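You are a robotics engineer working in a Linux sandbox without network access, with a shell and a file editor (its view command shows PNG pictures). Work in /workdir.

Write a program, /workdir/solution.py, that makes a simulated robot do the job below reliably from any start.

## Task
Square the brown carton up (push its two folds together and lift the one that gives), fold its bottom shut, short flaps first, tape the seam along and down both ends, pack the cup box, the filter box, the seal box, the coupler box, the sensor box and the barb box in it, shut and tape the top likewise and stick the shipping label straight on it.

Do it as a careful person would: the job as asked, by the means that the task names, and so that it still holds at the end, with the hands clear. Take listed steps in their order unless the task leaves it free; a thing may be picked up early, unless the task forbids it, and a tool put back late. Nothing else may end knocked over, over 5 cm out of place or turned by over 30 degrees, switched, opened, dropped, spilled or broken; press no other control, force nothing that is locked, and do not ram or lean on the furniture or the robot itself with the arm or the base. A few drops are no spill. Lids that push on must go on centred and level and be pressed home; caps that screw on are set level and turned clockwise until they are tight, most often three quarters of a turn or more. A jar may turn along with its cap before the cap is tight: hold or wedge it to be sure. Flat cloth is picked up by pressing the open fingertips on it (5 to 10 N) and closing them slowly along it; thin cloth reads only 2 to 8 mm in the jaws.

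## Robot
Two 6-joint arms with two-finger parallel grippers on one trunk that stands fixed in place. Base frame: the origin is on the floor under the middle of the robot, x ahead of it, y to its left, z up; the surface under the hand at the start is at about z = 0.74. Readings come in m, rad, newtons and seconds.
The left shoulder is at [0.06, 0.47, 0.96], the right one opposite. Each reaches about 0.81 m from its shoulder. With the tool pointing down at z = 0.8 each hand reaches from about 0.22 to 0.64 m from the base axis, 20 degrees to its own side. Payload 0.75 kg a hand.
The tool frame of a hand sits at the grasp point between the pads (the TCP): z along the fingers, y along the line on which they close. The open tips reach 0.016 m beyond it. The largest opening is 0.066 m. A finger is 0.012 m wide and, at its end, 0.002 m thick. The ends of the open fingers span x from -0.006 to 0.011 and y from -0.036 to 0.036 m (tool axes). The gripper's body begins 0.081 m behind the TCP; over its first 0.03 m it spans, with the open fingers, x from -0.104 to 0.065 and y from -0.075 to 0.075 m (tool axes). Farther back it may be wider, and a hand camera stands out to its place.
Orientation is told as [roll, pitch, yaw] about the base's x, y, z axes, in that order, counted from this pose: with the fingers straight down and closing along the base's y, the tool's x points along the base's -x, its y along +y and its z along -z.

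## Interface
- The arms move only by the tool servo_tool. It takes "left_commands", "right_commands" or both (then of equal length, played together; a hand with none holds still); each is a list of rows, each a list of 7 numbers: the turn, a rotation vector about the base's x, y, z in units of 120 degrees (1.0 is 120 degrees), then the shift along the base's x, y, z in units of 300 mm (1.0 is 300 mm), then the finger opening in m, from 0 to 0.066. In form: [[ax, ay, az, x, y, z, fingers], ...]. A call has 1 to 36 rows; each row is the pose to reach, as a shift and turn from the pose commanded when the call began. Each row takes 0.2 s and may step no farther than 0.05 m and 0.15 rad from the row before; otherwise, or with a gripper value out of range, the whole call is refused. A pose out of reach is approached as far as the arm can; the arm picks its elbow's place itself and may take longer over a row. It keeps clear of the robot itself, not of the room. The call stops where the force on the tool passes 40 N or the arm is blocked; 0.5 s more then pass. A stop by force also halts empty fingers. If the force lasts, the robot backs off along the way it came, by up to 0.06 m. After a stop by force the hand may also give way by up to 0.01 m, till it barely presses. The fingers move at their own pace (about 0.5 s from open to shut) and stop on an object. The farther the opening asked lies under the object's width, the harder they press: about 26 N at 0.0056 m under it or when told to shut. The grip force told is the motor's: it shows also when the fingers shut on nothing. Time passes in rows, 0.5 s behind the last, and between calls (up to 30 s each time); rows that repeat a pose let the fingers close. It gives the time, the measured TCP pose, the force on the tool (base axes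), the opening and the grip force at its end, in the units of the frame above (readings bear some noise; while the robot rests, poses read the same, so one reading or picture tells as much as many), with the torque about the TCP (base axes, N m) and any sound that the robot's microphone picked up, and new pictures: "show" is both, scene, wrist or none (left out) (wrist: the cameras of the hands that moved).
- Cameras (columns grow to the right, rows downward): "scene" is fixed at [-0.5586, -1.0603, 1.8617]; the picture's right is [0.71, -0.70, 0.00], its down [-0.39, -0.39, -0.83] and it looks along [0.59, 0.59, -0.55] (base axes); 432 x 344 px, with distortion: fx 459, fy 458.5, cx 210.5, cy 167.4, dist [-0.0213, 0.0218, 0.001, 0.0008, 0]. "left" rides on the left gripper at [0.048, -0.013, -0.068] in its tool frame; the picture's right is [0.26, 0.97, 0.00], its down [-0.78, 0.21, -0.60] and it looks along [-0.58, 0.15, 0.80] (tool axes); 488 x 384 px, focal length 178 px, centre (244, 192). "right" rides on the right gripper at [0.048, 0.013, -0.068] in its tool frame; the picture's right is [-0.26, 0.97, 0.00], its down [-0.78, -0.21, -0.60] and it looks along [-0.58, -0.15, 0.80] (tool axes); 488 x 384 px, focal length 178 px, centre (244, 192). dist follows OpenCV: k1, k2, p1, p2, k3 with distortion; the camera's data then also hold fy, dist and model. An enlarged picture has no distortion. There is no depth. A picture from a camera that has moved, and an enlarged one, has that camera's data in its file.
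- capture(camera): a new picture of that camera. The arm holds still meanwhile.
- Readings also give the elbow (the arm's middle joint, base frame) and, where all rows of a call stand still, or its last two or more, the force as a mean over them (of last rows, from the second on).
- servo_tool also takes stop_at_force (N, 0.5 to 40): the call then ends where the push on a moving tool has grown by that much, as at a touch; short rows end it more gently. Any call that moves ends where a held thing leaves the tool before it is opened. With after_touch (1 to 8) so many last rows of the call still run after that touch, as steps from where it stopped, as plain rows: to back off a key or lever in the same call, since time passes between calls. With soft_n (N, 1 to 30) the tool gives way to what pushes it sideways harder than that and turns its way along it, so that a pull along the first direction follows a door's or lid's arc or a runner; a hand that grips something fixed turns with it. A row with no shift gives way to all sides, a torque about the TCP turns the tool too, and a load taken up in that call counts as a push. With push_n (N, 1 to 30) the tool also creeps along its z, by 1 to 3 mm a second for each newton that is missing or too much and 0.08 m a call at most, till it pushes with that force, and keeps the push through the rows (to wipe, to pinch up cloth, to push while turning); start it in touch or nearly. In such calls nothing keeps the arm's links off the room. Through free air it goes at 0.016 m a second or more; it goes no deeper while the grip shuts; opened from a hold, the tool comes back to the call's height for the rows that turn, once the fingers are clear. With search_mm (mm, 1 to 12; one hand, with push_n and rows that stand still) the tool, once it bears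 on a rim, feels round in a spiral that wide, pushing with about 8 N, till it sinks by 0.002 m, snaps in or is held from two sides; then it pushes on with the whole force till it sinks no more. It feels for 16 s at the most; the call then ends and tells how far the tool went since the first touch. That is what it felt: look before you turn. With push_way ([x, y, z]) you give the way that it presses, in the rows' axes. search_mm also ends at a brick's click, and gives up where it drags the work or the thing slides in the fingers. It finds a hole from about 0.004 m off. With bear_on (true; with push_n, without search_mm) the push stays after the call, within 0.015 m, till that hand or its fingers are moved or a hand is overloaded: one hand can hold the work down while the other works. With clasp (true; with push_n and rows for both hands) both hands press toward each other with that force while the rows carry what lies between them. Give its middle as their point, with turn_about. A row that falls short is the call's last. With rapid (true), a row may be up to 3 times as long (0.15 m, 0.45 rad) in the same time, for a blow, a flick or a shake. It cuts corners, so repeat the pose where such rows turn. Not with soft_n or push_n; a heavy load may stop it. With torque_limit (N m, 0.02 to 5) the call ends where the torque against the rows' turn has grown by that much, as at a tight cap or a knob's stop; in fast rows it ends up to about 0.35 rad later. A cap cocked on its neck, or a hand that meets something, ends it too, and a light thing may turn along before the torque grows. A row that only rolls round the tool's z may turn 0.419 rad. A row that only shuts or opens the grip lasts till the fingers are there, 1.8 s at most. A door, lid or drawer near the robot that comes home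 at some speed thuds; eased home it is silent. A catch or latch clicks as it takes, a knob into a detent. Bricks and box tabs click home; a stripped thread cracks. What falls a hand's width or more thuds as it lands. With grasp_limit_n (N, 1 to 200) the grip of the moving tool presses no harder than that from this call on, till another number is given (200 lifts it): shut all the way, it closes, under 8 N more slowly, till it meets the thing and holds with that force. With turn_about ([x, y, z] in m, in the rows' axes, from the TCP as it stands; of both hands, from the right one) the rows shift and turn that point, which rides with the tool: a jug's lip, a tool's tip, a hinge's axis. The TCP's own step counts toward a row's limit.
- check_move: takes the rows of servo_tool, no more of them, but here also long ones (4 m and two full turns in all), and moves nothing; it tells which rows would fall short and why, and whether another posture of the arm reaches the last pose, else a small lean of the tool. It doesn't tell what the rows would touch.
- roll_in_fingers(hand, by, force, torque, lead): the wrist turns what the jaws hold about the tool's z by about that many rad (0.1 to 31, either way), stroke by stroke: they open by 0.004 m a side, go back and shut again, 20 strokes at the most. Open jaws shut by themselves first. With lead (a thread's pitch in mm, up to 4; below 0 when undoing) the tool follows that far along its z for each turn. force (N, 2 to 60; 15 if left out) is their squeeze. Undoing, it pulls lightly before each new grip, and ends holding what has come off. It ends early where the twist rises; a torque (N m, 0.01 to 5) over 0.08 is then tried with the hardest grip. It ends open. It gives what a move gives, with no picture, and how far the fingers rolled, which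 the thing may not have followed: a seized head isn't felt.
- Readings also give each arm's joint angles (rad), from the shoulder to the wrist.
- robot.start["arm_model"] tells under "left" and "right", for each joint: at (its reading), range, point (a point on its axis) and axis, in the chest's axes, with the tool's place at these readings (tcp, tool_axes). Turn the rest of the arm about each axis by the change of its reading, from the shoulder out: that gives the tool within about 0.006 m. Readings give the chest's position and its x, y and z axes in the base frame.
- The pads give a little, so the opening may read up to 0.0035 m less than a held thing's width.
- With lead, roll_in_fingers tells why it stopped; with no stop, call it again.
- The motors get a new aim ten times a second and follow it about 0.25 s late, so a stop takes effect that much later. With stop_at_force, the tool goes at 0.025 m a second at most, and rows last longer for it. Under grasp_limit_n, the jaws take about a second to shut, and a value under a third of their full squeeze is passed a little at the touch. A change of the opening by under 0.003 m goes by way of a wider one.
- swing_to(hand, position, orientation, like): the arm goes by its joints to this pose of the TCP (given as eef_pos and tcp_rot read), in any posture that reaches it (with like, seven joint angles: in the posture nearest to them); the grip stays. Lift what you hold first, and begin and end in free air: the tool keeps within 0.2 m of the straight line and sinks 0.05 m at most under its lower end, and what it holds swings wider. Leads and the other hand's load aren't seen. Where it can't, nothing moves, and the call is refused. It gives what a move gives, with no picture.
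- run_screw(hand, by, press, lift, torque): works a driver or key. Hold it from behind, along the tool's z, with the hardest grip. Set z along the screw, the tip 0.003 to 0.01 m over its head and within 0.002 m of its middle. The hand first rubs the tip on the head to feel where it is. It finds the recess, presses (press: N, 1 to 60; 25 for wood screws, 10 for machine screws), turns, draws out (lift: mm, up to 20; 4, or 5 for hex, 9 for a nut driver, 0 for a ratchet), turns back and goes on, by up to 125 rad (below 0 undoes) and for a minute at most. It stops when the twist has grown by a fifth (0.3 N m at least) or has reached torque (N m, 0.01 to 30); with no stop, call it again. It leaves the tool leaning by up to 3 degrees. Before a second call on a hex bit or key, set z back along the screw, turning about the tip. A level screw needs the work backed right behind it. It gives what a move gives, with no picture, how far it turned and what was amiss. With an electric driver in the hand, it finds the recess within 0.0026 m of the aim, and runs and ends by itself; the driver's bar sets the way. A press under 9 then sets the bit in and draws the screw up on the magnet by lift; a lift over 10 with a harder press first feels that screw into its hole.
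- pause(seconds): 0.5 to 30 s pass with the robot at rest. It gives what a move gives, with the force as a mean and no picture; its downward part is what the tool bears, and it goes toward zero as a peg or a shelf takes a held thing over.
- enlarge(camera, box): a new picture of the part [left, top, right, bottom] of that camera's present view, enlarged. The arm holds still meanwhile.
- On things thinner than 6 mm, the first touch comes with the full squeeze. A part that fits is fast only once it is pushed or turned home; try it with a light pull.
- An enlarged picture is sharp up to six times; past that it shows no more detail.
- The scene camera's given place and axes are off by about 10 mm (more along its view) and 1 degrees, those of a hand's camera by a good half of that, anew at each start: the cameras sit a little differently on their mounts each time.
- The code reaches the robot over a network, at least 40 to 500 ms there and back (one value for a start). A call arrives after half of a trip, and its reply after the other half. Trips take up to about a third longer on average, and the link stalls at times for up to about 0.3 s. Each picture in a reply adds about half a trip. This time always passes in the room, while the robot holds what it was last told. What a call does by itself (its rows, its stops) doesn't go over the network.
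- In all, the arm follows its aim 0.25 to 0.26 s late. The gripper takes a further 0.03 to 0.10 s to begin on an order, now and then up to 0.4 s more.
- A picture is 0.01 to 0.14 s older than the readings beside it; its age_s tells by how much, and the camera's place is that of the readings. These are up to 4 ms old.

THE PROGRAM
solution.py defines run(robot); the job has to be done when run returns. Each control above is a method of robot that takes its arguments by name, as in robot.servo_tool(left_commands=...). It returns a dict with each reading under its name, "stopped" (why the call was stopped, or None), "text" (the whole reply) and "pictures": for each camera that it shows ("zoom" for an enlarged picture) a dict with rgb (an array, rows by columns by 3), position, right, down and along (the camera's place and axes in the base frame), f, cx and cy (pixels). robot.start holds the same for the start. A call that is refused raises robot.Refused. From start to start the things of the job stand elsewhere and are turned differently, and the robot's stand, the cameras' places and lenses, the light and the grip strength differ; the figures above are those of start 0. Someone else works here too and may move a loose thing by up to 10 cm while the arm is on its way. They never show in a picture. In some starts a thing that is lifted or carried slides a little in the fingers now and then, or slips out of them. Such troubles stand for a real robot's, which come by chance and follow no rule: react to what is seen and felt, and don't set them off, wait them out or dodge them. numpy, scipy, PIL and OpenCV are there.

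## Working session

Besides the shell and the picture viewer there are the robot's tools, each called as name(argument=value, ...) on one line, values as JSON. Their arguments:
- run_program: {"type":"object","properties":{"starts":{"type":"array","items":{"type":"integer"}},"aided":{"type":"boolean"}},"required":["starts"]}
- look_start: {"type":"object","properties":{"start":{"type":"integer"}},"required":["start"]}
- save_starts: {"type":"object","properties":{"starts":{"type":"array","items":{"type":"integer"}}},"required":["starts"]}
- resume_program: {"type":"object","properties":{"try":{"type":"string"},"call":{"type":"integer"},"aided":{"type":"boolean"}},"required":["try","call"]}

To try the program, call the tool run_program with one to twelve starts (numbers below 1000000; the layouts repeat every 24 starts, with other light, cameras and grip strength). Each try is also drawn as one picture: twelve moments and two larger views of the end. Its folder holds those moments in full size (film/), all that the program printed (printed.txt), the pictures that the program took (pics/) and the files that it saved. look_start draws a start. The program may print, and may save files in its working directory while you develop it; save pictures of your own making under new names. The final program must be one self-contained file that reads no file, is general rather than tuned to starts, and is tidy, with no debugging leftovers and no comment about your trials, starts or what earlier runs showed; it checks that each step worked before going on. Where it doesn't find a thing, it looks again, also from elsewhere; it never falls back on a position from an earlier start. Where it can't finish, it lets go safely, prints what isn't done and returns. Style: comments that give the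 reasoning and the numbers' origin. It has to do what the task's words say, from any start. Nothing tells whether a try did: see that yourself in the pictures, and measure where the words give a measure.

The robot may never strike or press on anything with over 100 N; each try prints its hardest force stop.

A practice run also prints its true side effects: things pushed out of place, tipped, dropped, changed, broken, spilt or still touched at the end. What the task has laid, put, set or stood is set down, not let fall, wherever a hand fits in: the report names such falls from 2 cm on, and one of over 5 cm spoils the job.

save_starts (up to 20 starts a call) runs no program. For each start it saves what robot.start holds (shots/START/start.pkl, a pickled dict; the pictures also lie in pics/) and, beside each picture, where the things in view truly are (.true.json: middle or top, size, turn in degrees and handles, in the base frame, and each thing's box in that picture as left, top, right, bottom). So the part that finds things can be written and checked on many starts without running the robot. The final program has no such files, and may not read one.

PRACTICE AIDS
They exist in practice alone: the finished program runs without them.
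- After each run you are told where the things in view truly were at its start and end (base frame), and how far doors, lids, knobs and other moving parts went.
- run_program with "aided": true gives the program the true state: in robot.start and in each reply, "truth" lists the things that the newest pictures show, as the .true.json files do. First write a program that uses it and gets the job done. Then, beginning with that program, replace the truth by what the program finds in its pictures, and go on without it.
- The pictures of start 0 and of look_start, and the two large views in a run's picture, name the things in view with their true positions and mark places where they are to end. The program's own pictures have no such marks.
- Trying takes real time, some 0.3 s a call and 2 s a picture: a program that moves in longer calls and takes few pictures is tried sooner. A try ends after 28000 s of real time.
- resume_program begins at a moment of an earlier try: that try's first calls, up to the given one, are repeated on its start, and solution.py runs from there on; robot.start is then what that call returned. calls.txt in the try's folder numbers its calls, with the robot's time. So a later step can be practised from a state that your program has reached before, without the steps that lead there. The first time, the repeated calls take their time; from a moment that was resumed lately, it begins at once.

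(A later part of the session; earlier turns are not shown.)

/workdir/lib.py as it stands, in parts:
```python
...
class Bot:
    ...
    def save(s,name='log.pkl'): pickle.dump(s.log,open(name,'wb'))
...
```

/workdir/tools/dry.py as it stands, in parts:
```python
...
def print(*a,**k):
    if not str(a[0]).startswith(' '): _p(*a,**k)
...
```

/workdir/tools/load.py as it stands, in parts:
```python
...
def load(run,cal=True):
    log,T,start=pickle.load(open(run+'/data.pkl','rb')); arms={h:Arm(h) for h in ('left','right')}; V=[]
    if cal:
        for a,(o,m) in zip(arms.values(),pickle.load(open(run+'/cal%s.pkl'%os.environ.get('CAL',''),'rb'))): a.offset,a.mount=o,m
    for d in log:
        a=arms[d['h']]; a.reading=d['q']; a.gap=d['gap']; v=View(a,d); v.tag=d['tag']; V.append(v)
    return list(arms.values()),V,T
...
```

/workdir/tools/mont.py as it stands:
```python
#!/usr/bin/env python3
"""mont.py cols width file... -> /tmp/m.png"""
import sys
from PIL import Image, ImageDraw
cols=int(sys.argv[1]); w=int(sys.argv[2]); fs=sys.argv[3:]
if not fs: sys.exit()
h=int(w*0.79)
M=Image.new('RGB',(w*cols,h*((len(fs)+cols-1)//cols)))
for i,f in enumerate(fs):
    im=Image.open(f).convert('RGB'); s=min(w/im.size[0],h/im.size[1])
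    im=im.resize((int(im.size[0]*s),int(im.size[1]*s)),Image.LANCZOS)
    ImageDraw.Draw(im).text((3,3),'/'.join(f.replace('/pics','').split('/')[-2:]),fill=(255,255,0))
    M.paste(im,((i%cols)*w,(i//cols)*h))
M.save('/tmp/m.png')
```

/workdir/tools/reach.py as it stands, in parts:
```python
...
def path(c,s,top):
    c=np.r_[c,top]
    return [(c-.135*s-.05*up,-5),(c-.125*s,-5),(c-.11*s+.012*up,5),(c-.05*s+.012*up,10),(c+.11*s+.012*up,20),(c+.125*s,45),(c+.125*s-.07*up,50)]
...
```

View /tmp/m.png

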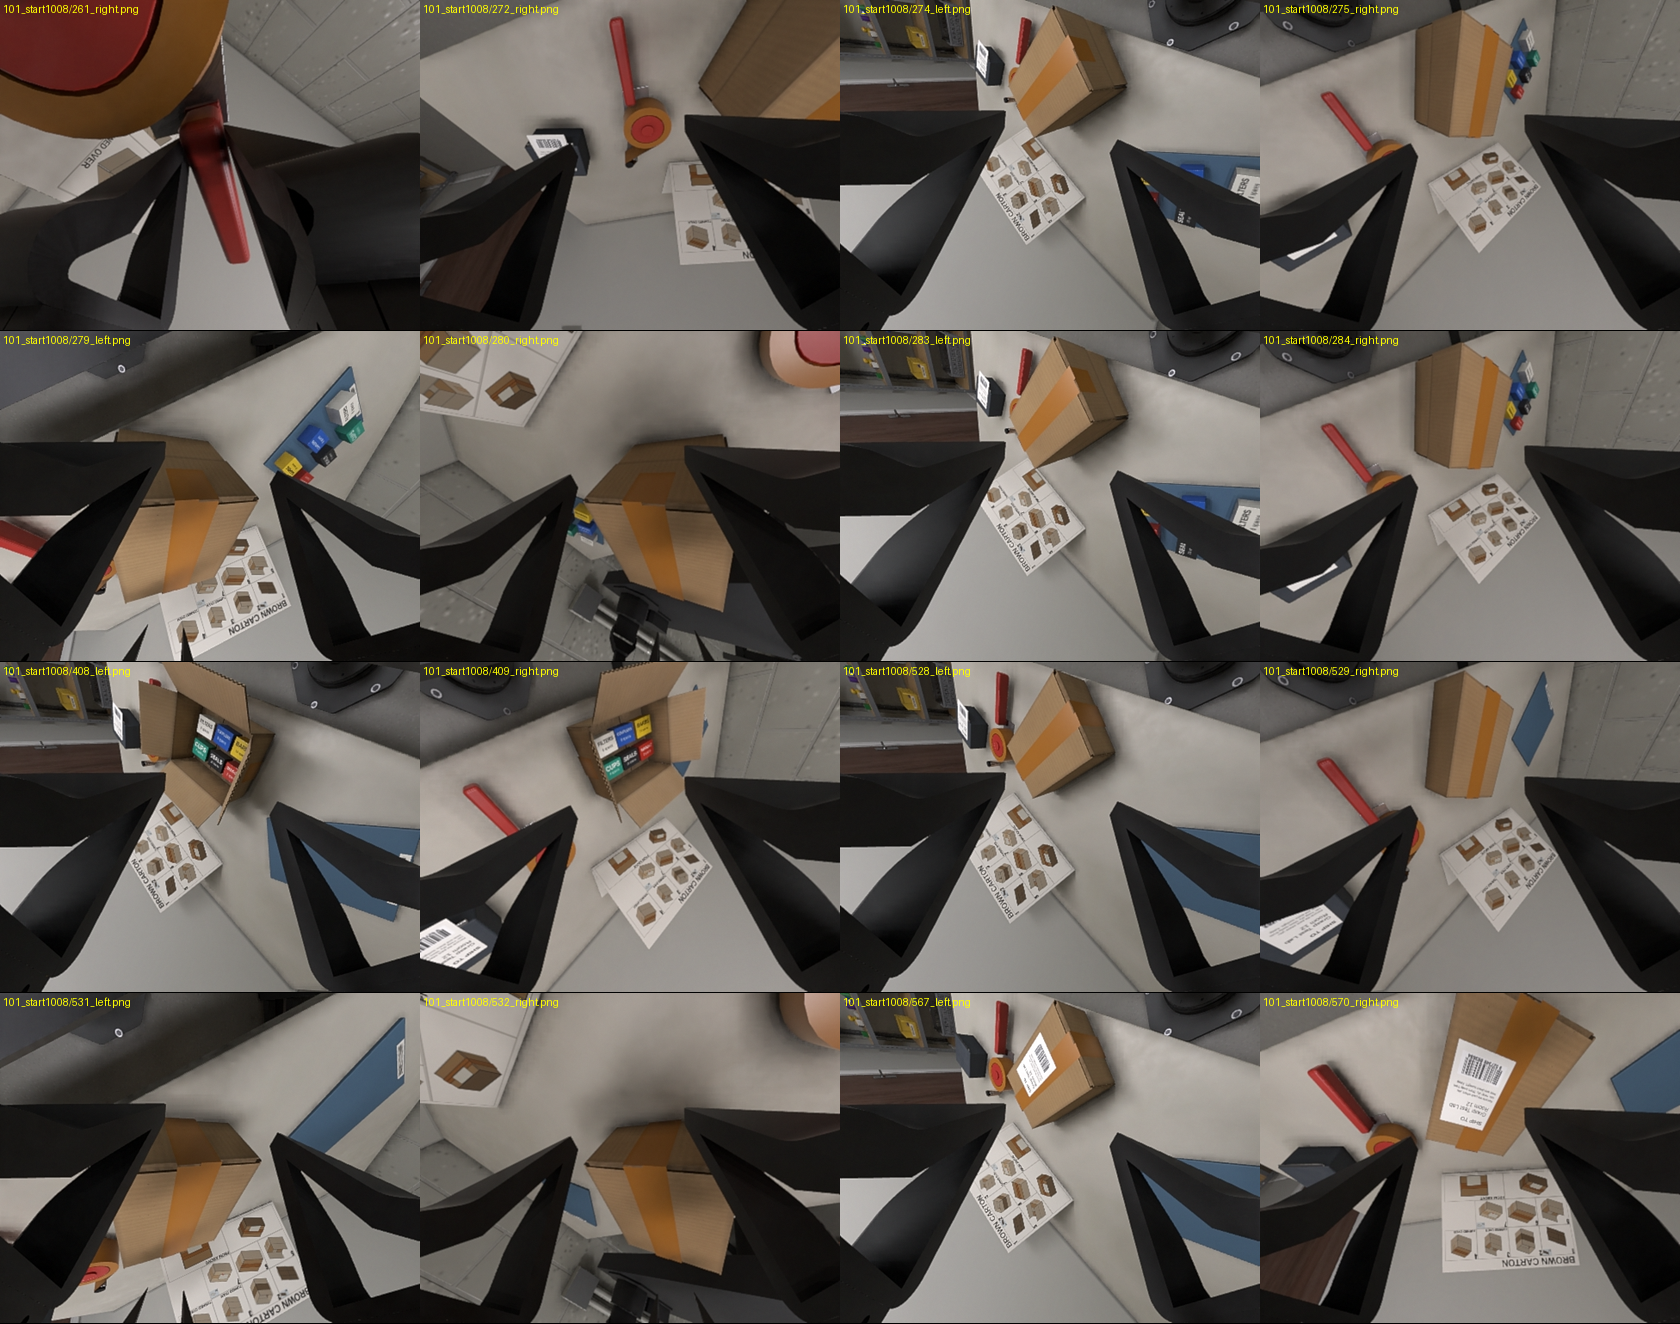

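```bash
cd /workdir && cat runs/101_start1008/pics/279_left.json; echo; cat runs/101_start1008/pics/280_right.json; echo; sed -n 1590,1625p solution.py; sed -n 1764,1830p solution.py
```

```text
{"position": [0.171, 0.0689, 1.0282], "right": [0.2363, 0.9044, 0.3553], "down": [0.6049, -0.423, 0.6746], "along": [0.7604, 0.0555, -0.6471], "f": 178.5, "cx": 244.0, "cy": 192.0, "age_s": 0.037}
{"position": [0.5355, -0.1731, 1.0278], "right": [-0.7311, -0.6005, -0.3239], "down": [-0.6392, 0.4366, 0.633], "along": [-0.2388, 0.6699, -0.703], "f": 178.5, "cx": 244.0, "cy": 192.0, "age_s": 0.032}
        # Tipping the gun up brings its blade, 0.0266 m from the roller's axis, against the tape.
        self.move({right: [roller(wall + max(0, 0.0266 * cos(lean + 23) - ROLLER), -leg, lean, push=-2.5 * c.s)
                           for lean in range(50, 29, -5)]}, 0.004)
        self.move({right: [roller(wall + 0.005, -leg, 30), roller(wall + 0.025, -leg, 30)]}, 0.006)
        self.feel_pry(np.sign(self.seat[3]))

    def check_tape(self):
        """Looks along the seam from above both ends, between the fingers."""
        self.see_carton(shut=True)
        c = self.carton
        self.reach(self.both(lambda side, s: Pose(c.at(side * s, -0.014, 0.035), c.leaning(0, -22, side * c.s), WIDE),
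                             [0.17]))
        if not all([taped(view, c) for view in self.look(self.arms)]):
            raise Mishap('the tape does not cover the whole seam')

    def shut_and_tape(self):
        """Shuts and tapes the side that is up. On a second try its flaps may be half shut already."""
        if self.gun_home is not None:  # it was not put back, and may have fallen into the way
            self.fetch_gun()
        self.see_carton()
        if self.flaps[1] < 30:
            self.fold_short_flaps()
            self.fold_long_flaps()
        else:
            self.refold_near_flap()
        self.hold_seam()
        if not self.attempt('pick up the tape gun', self.take_gun, [self.right]):
            raise Mishap('the tape gun cannot be picked up')
        self.check_hold()
        self.run_tape()
        self.attempt('put the tape gun back', self.return_gun, self.arms)
        self.check_tape()

    # ------------------------------------------------------------ packing

    def spread_flaps(self):
    def stick_label(self):
        self.see_carton(shut=True)
        self.take_label()
        self.lay_label()
        self.press_label()
        self.see_carton(shut=True)
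        middle, yaw = self.carton.at(*LABEL_SPOT, SKIN), self.carton.spot[2]
        spot = self.seek('label', [self.right], middle, 0.15 * ABOVE, 'white', lambda *v: flat_label(*v, middle[2]),
                         [*middle[:2], yaw], [.02, .02, 15], [.04, .04, 30])
        if norm(spot[:2] - middle[:2]) > 0.03 or abs(spot[2] - yaw) > 8:
            raise Mishap('the label is not straight on the carton')

    def steps(self):
        return [('look over the table', self.survey), ('square the carton up', self.square_up),
                ('stand it bottom up', self.stand_up), ('bring it to the gun', self.bring_to_gun),
                ('shut and tape the bottom', self.shut_and_tape), ('bring it between the arms', self.turn_back),
                ('turn it over', self.turn_over), ('spread the top flaps', self.spread_flaps),
                *[('pack the %s box' % name, lambda name=name: self.pack(name)) for name in BOXES],
                ('bring it to the gun again', self.bring_to_gun), ('shut and tape the top', self.shut_and_tape),
                ('stick the label on', self.stick_label), ('take the hands away', lambda: self.park(self.arms))]

    # ------------------------------------------------------------ when a step fails

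    def let_go(self, arms):
        """Eases off, puts back what is still held, and draws the hands clear."""
        for arm in arms:
            if arm.holds and arm.gap < NARROWEST[arm.holds]:
                arm.spot[:2] = arm.now().p[:2]
                arm.unload()
        self.move({arm: arm.pose._replace(push=ZERO, gap=arm.pose.gap if arm.holds else max(arm.gap, 0.025))
                   for arm in arms}, rest=2)
        low = [arm for arm in arms if arm.pose.p[2] < self.ceiling + 0.02 and not arm.holds]
        if low:  # if that way is barred, parking takes them straight up
            self.succeeds('draw back', lambda: self.move({arm: backed(arm.pose, 0.05) for arm in low}, 0.01))
        if self.right.holds:
            self.withdraw_gun()
            self.lay_gun_down()
        if self.left.holds:
            self.set_box_down(self.box_home)
        self.park(arms)
        for arm in arms:
            self.anchor(arm)

    def succeeds(self, name, step):
        try:
            step()
        except (Mishap, self.robot.Refused, ValueError, cv2.error) as trouble:  # or a fit had nothing to go by
            print('Trying to %s: %s.' % (name, trouble))
            return False
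        return True

    def attempt(self, name, step, arms):
        """Tries a step up to three times; after each failure these arms let go and draw back."""
        for _ in range(3):
            if self.succeeds(name, step):
                return True
            if not any(self.succeeds('let go', lambda: self.let_go(arms)) for _ in range(3)):
                break
        return False


def run(robot):
    job = Job(robot)
    steps = job.steps()
    while steps and job.attempt(*steps[0], job.arms):
        steps.pop(0)
    print('Not done: %s.' % '; '.join(name for name, _ in steps) if steps else 'Done.')
```

```bash
cd /workdir && cat > tools/proof.py <<'EOF'
#!/usr/bin/env python3
"""proof.py out run... : one row per run: 2 bottom seam views, packed view, 2 top seam views, label"""
import sys, glob, json, os
from PIL import Image, ImageDraw
out=sys.argv[1]; runs=sys.argv[2:]
W,H=300,280
M=Image.new('RGB',(W*6,H*len(runs)))
for r,run in enumerate(runs):
    js=sorted(glob.glob(run+'/pics/*_left.json')+glob.glob(run+'/pics/*_right.json'),key=lambda f:int(os.path.basename(f).split('_')[0]))
    js=[j for j in js if '.true' not in j]
    cams=[json.load(open(j)) for j in js]
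    pairs=[]
    for i in range(len(js)-1):
        a,b=cams[i],cams[i+1]
        if 'left' in js[i] and 'right' in js[i+1] and i>10 and all(abs(c['position'][2]-1.0)<0.08 and -0.76<c['along'][2]<-0.58 and c['down'][2]>0.5 for c in (a,b)):
            pairs.append(i)
    # the pair that follows the longest run of left-only pictures shows the packed carton
    best=(0,0); n=0
    for i,j in enumerate(js):
        n=n+1 if 'left' in j else 0
        if n>best[0]: best=(n,i)
    print(run,[os.path.basename(js[i]) for i in pairs],os.path.basename(js[best[1]+1]))
    sel=[(pairs[0],(110,90,350,314)),(pairs[0]+1,(150,100,390,324)),(best[1]+1,(150,0,364,200)),(pairs[-1],(110,100,350,324)),(pairs[-1]+1,(150,110,390,334)),(len(js)-1,(160,0,410,233))]
    for k,(i,box) in enumerate(sel):
        im=Image.open(js[i][:-5]+'.png').convert('RGB').crop(box).resize((W,H),Image.LANCZOS)
        ImageDraw.Draw(im).text((3,3),run.split('start')[-1]+' '+os.path.basename(js[i])[:-5],fill=(255,255,0))
        M.paste(im,(k*W,r*H))
M.save(out)
EOF
python3 tools/proof.py /tmp/p1.png runs/101_start10{08,10,12,14}; python3 tools/proof.py /tmp/p2.png runs/101_start10{15,17,19,20}; python3 tools/proof.py /tmp/p3.png runs/101_start10{21,22,27,28}
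```

```text
runs/101_start1008 ['279_left.json', '531_left.json'] 409_right.json
runs/101_start1010 ['278_left.json', '531_left.json'] 410_right.json
runs/101_start1012 ['280_left.json', '534_left.json'] 412_right.json
runs/101_start1014 ['281_left.json', '548_left.json'] 425_right.json
runs/101_start1015 ['279_left.json', '534_left.json'] 411_right.json
runs/101_start1017 ['284_left.json', '538_left.json'] 415_right.json
runs/101_start1019 ['287_left.json', '540_left.json'] 417_right.json
runs/101_start1020 ['280_left.json', '533_left.json'] 411_right.json
runs/101_start1021 ['284_left.json', '539_left.json'] 416_right.json
runs/101_start1022 ['280_left.json', '532_left.json'] 410_right.json
runs/101_start1027 ['283_left.json', '535_left.json'] 413_right.json
runs/101_start1028 ['286_left.json', '541_left.json'] 420_right.json
```

View /tmp/p1.png

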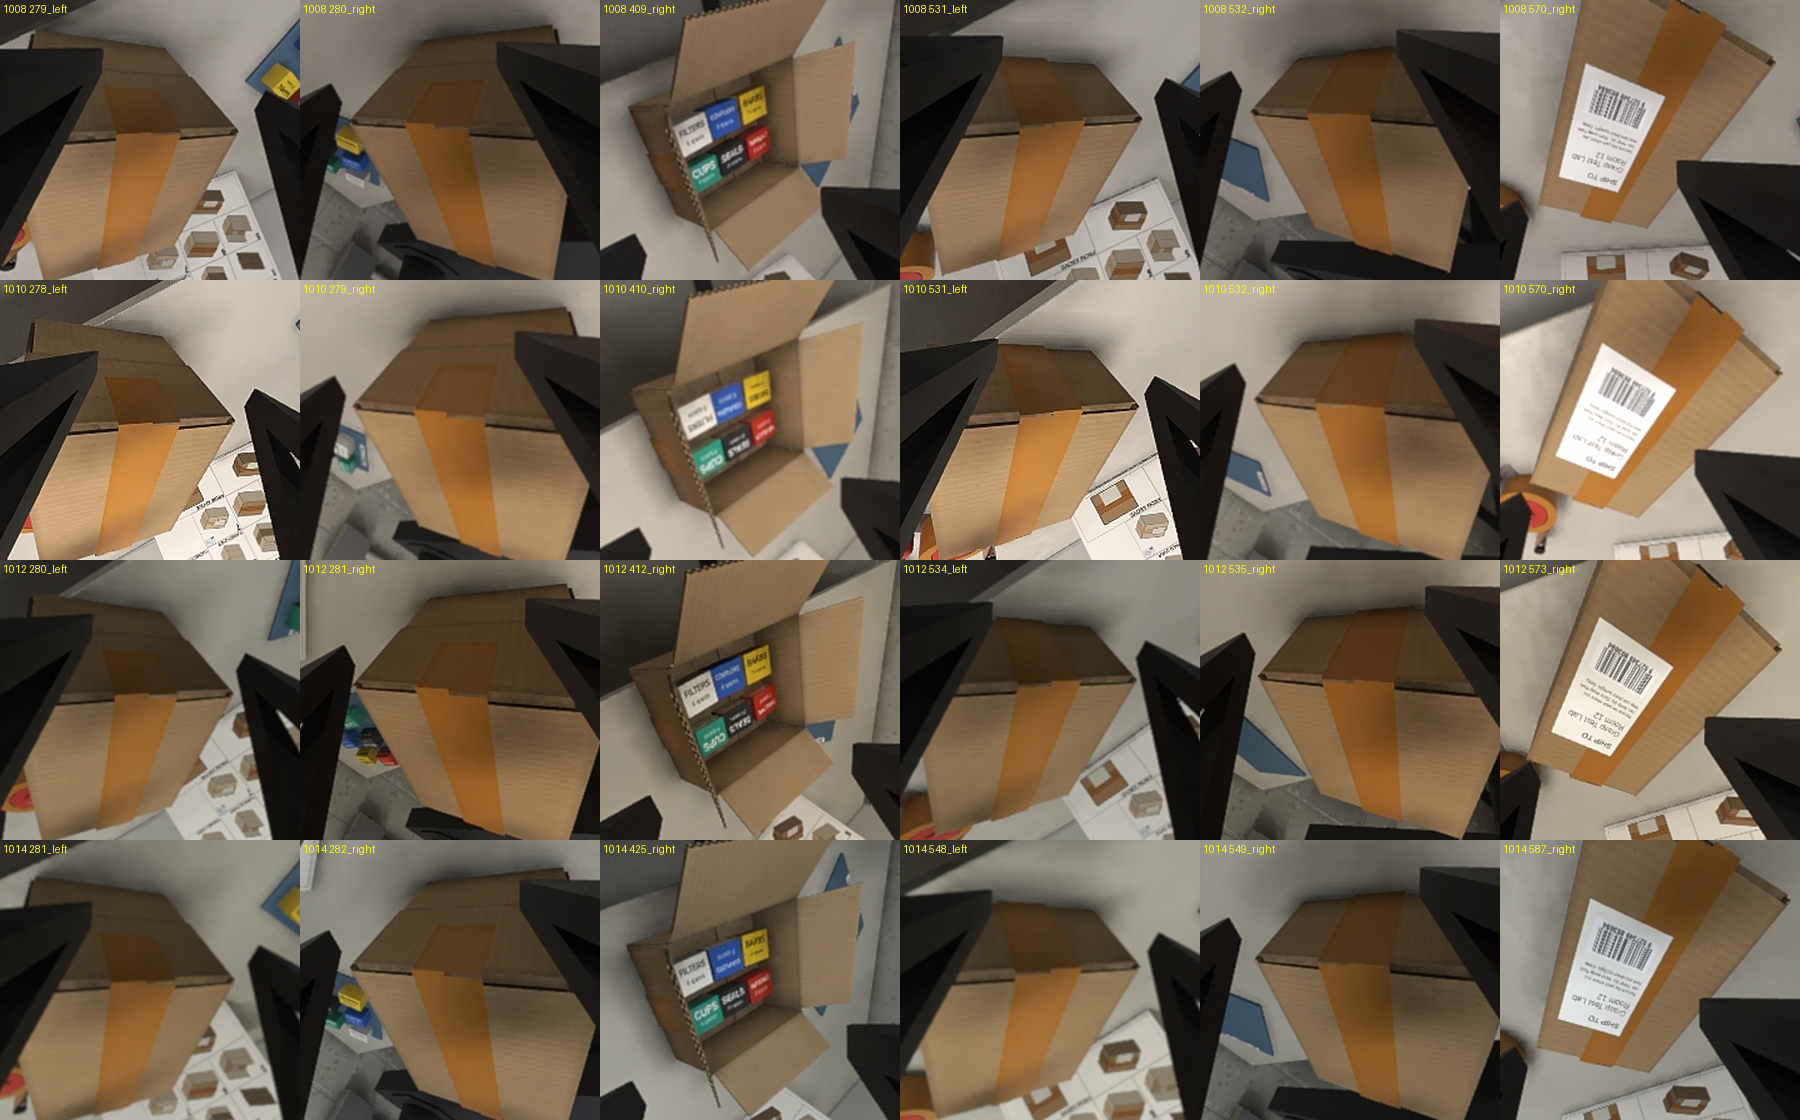

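View /tmp/p2.png

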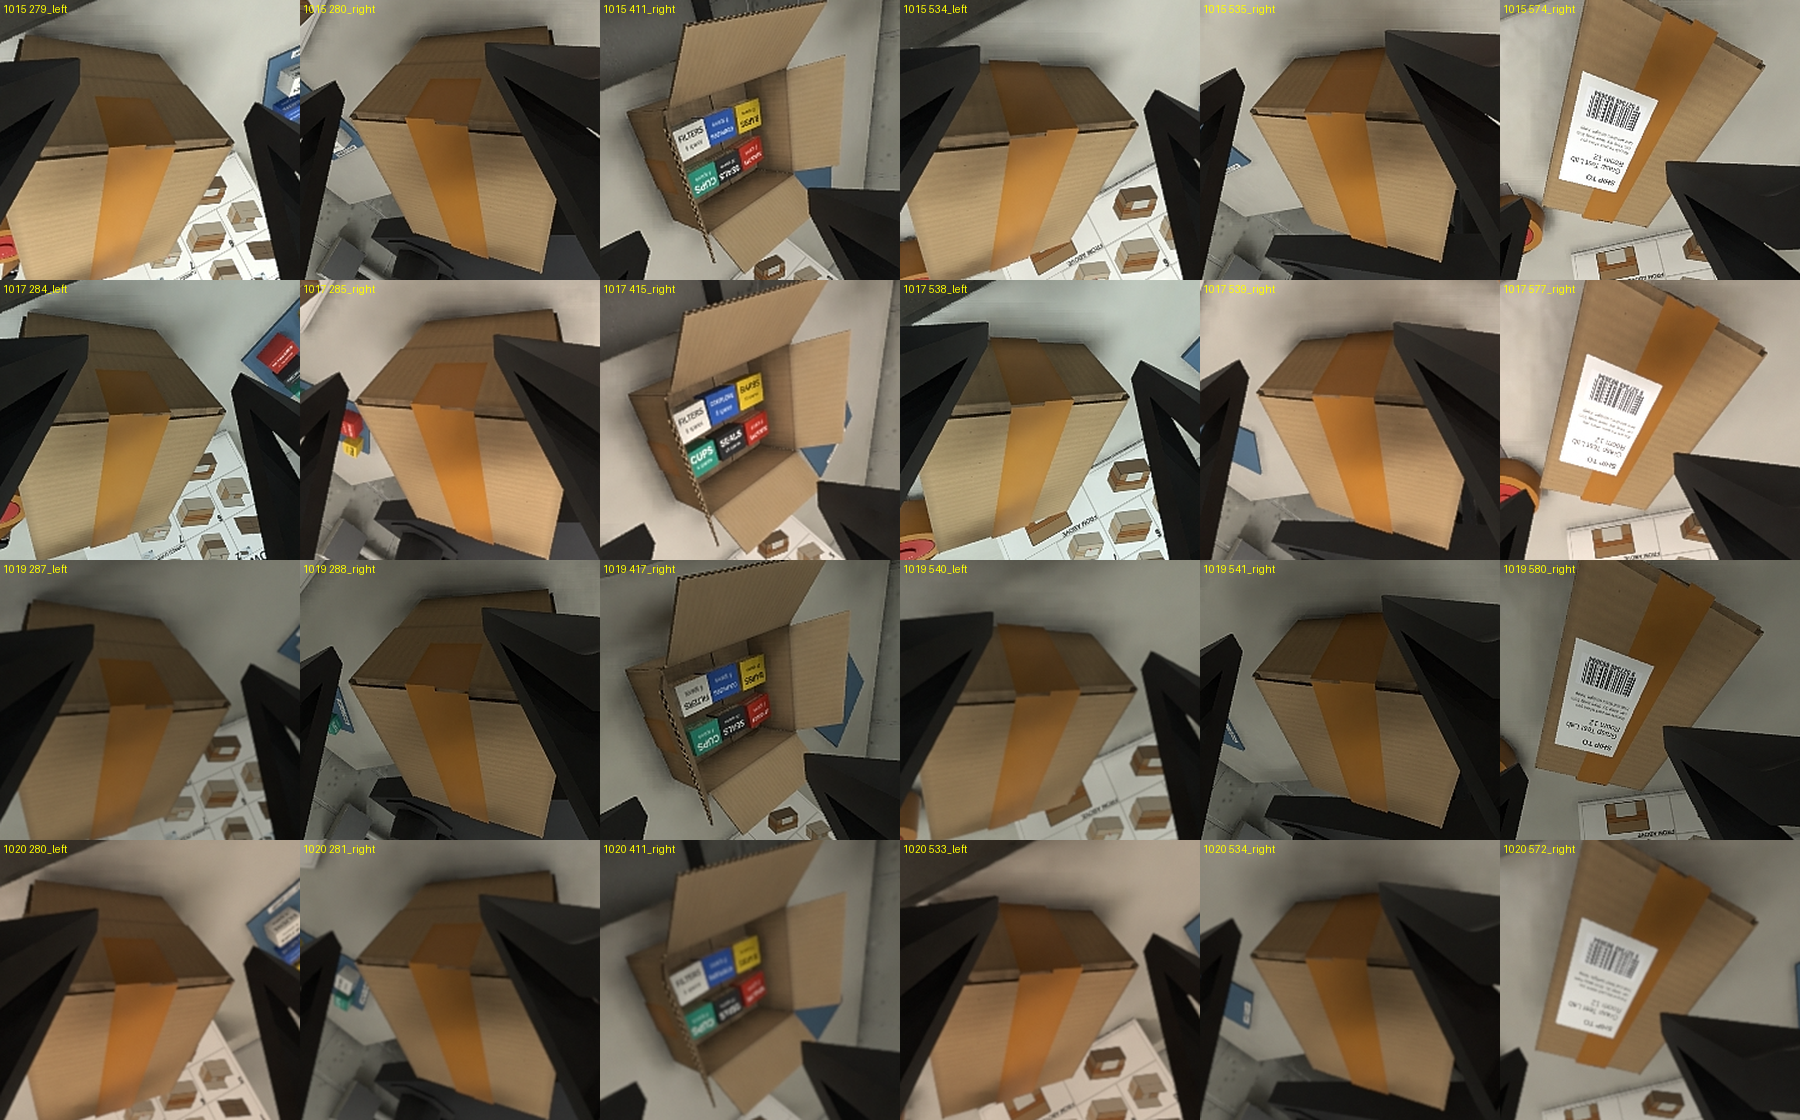

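View /tmp/p3.png

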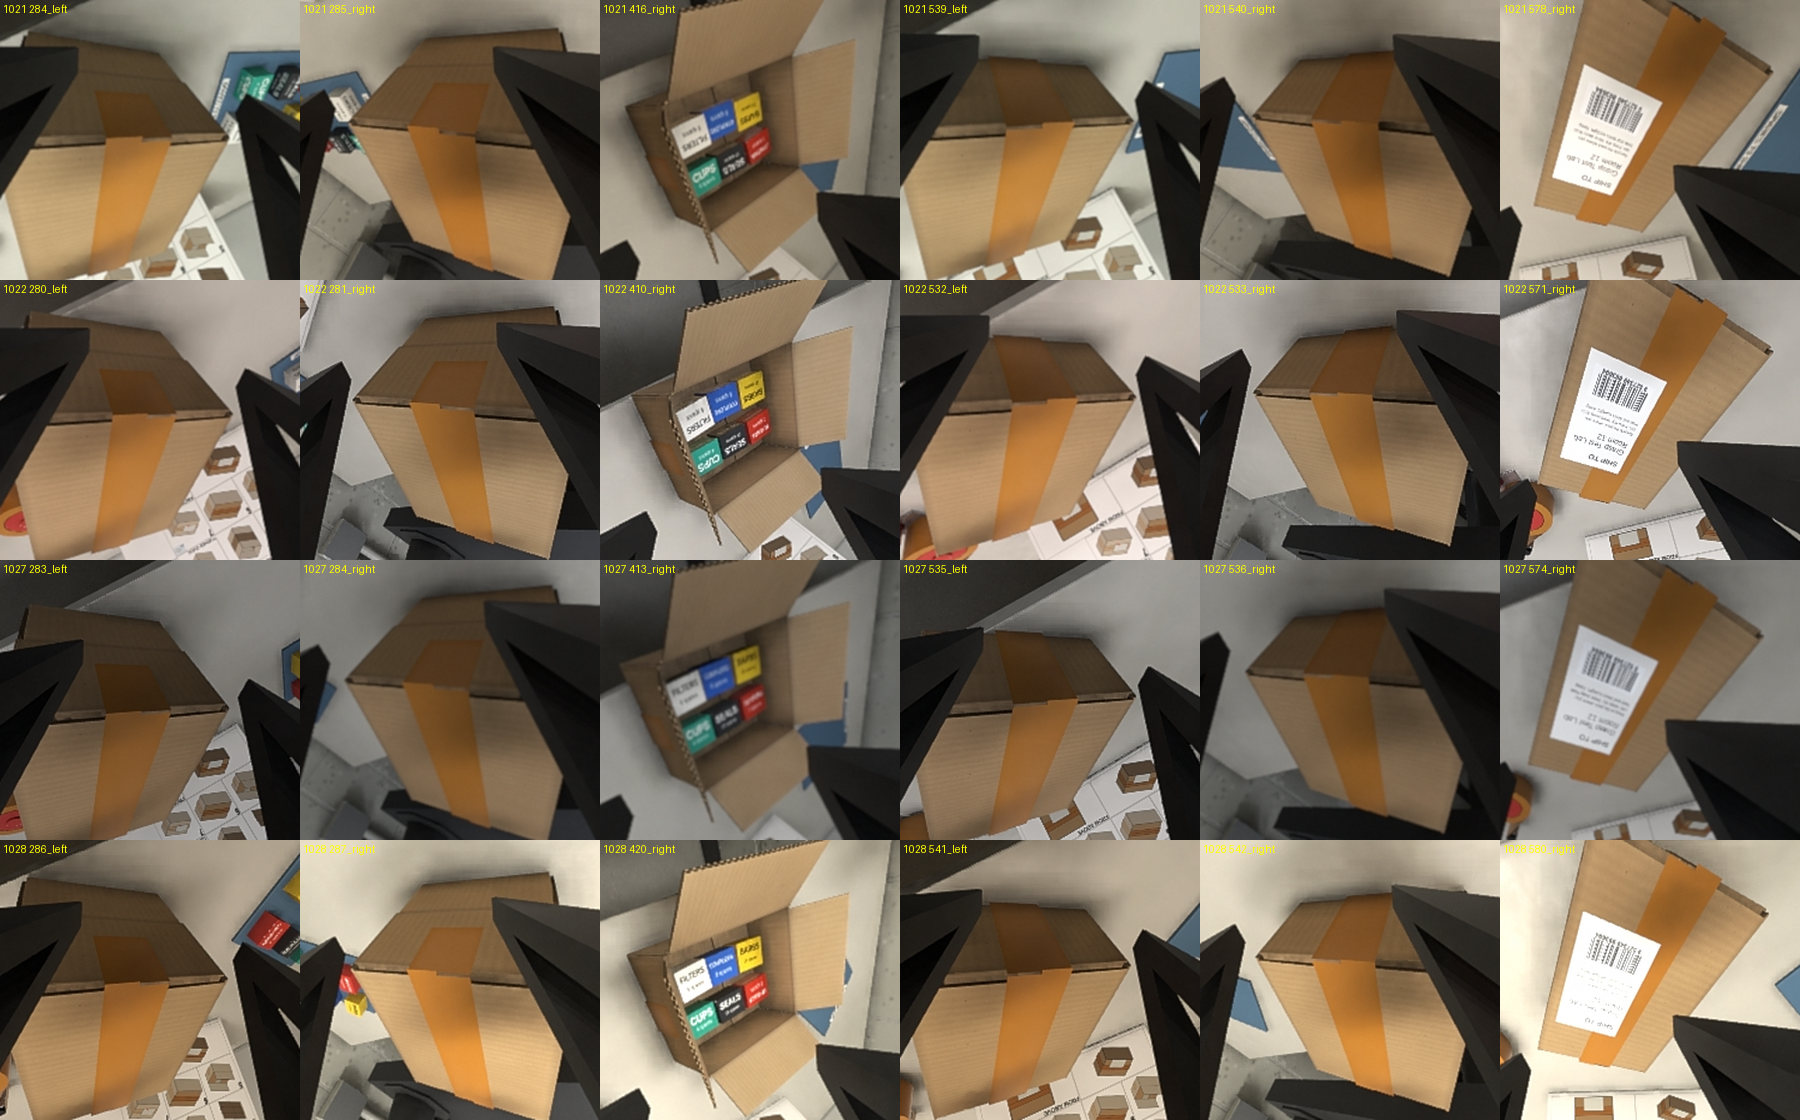

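```bash
cd /workdir && R=runs/101_start1014; cat $R/printed.txt; ls $R/pics | grep png | awk -F_ '$1>330 && $1<380' | tr '\n' ' '; echo; awk '$1+0>=338 && $1+0<=366' $R/calls.txt | cut -c1-220; sed -n 1652,1706p solution.py; python3 tools/mont.py 3 488 $(ls $R/pics/*_left.png | awk -F'/' '{split($NF,a,"_"); if (a[1]>338 && a[1]<372) print}')
```

```text
Trying to pack the cup box: the cup box is not in the hand.
Done.
338_left.png 339_right.png 342_left.png 353_left.png 363_left.png 365_left.png 375_left.png 377_left.png 
338 824.7 s capture
339 832.9 s servo_tool
340 835.3 s servo_tool
341 837.3 s servo_tool
342 838.9 s servo_tool
343 841.0 s servo_tool
344 844.8 s servo_tool
345 847.8 s servo_tool
346 849.4 s servo_tool
347 851.4 s servo_tool
348 851.6 s capture
349 856.2 s servo_tool
350 856.4 s capture
351 860.6 s servo_tool
352 862.6 s servo_tool
353 864.1 s servo_tool
354 866.3 s servo_tool
355 872.7 s servo_tool
356 875.7 s servo_tool
357 877.3 s servo_tool
358 879.3 s servo_tool
359 879.5 s capture
360 884.5 s servo_tool
361 884.7 s capture
362 888.1 s servo_tool
363 890.1 s servo_tool
364 891.7 s servo_tool
365 893.9 s servo_tool
366 900.7 s servo_tool
    def in_carton(self, s, n):
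        """The left hand on a box on the carton's floor, leaning toward the middle of the opening."""
        c = self.carton
        return Pose(c.at(s, n, TABLE + 0.027 - UPRIGHT), c.leaning(-170 * s, -250 * n, c.s), 0.027)

    def box_grasp(self, x, y, yaw):
        """The left fingers astride a box's long sides, a little under its middle."""
        c, point, long_way = self.carton, np.array([x, y, BOARD + 0.016]), yawed(yaw)[:, 0]
        s, n, _ = c.local(point)
        away = c.way(s - np.clip(s, -0.155, 0.155), n - np.clip(n, -HALF_WIDTH, HALF_WIDTH))
        outward = (point - self.left.shoulder) * [1, 1, 0]
        if away.any():
            # Near the flaps the hand leans away and turns its narrower side to them; far out it leans to reach.
            z = -UP - ramp(norm(away), [.07, .12], [.27, 0]) * unit(away)
            needed = ramp(norm(outward), [.53, .592, .67, .72], [-.3, 0, .37, .7])
            z += max(0, needed - z @ unit(outward)) * unit(outward)
            facing = -away if norm(away) < 0.14 else c.s - EX
        else:  # it has slipped out over the carton
            z, facing = self.in_carton(s, n).R[:, 2], c.s
        return Pose(point, axes(z, long_way * np.sign(long_way @ facing)), 0.062)

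    def pack(self, name):
        """Sets a box into its own place of three rows of two, with room for a finger between them."""
        left, c = self.left, self.carton
        row, file = divmod(list(BOXES).index(name), 2)
        place = self.in_carton(-0.052 + 0.062 * row, 0.029 - 0.058 * file)
        self.see_box(name)
        if norm(self.boxes[name][:2] - place.p[:2]) < 0.008:
            return
        grasp = self.box_grasp(*self.boxes[name])
        self.reach({left: [backed(grasp, 0.1), grasp]}, bends=[1])  # so that the wrist need not flip with the box
        self.move({left: grasp}, 0.02, rest=1)
        short = (grasp.p - left.now().p) @ grasp.R[:, 2]
        if short > 0.009:  # a fingertip has come down on something, and would jam on it in closing
            self.move({left: backed(grasp, short + 0.003)}, rest=1)
        self.grip([left], place.gap)
        if not 0.031 < left.gap < 0.046:
            raise Mishap('the %s box is not in the hand' % name)
        left.holds, left.spot, self.box_home = 'box', self.boxes[name], left.pose
        self.move({left: backed(left.pose, 0.12)}, 0.02)
        left.hull = np.vstack([HULL, [[.028, 0, .025], [-.028, 0, .025]]])
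        self.set_box_down(place)
        self.boxes[name] = np.r_[place.p[:2], c.spot[2]]
        if not covered(*self.look([left]), place.p, c.spot[2]):
            raise Mishap('the %s box is not in its place' % name)

    def set_box_down(self, place):
        left = self.left
        self.reach({left: [backed(place, 0.18), place]}, bends=[1])
        self.move({left: place}, 0.018, rest=1)
        left.unload()
        self.grip([left], 0.048)
        self.move({left: backed(left.pose, 0.17)})

    # ------------------------------------------------------------ the label
```

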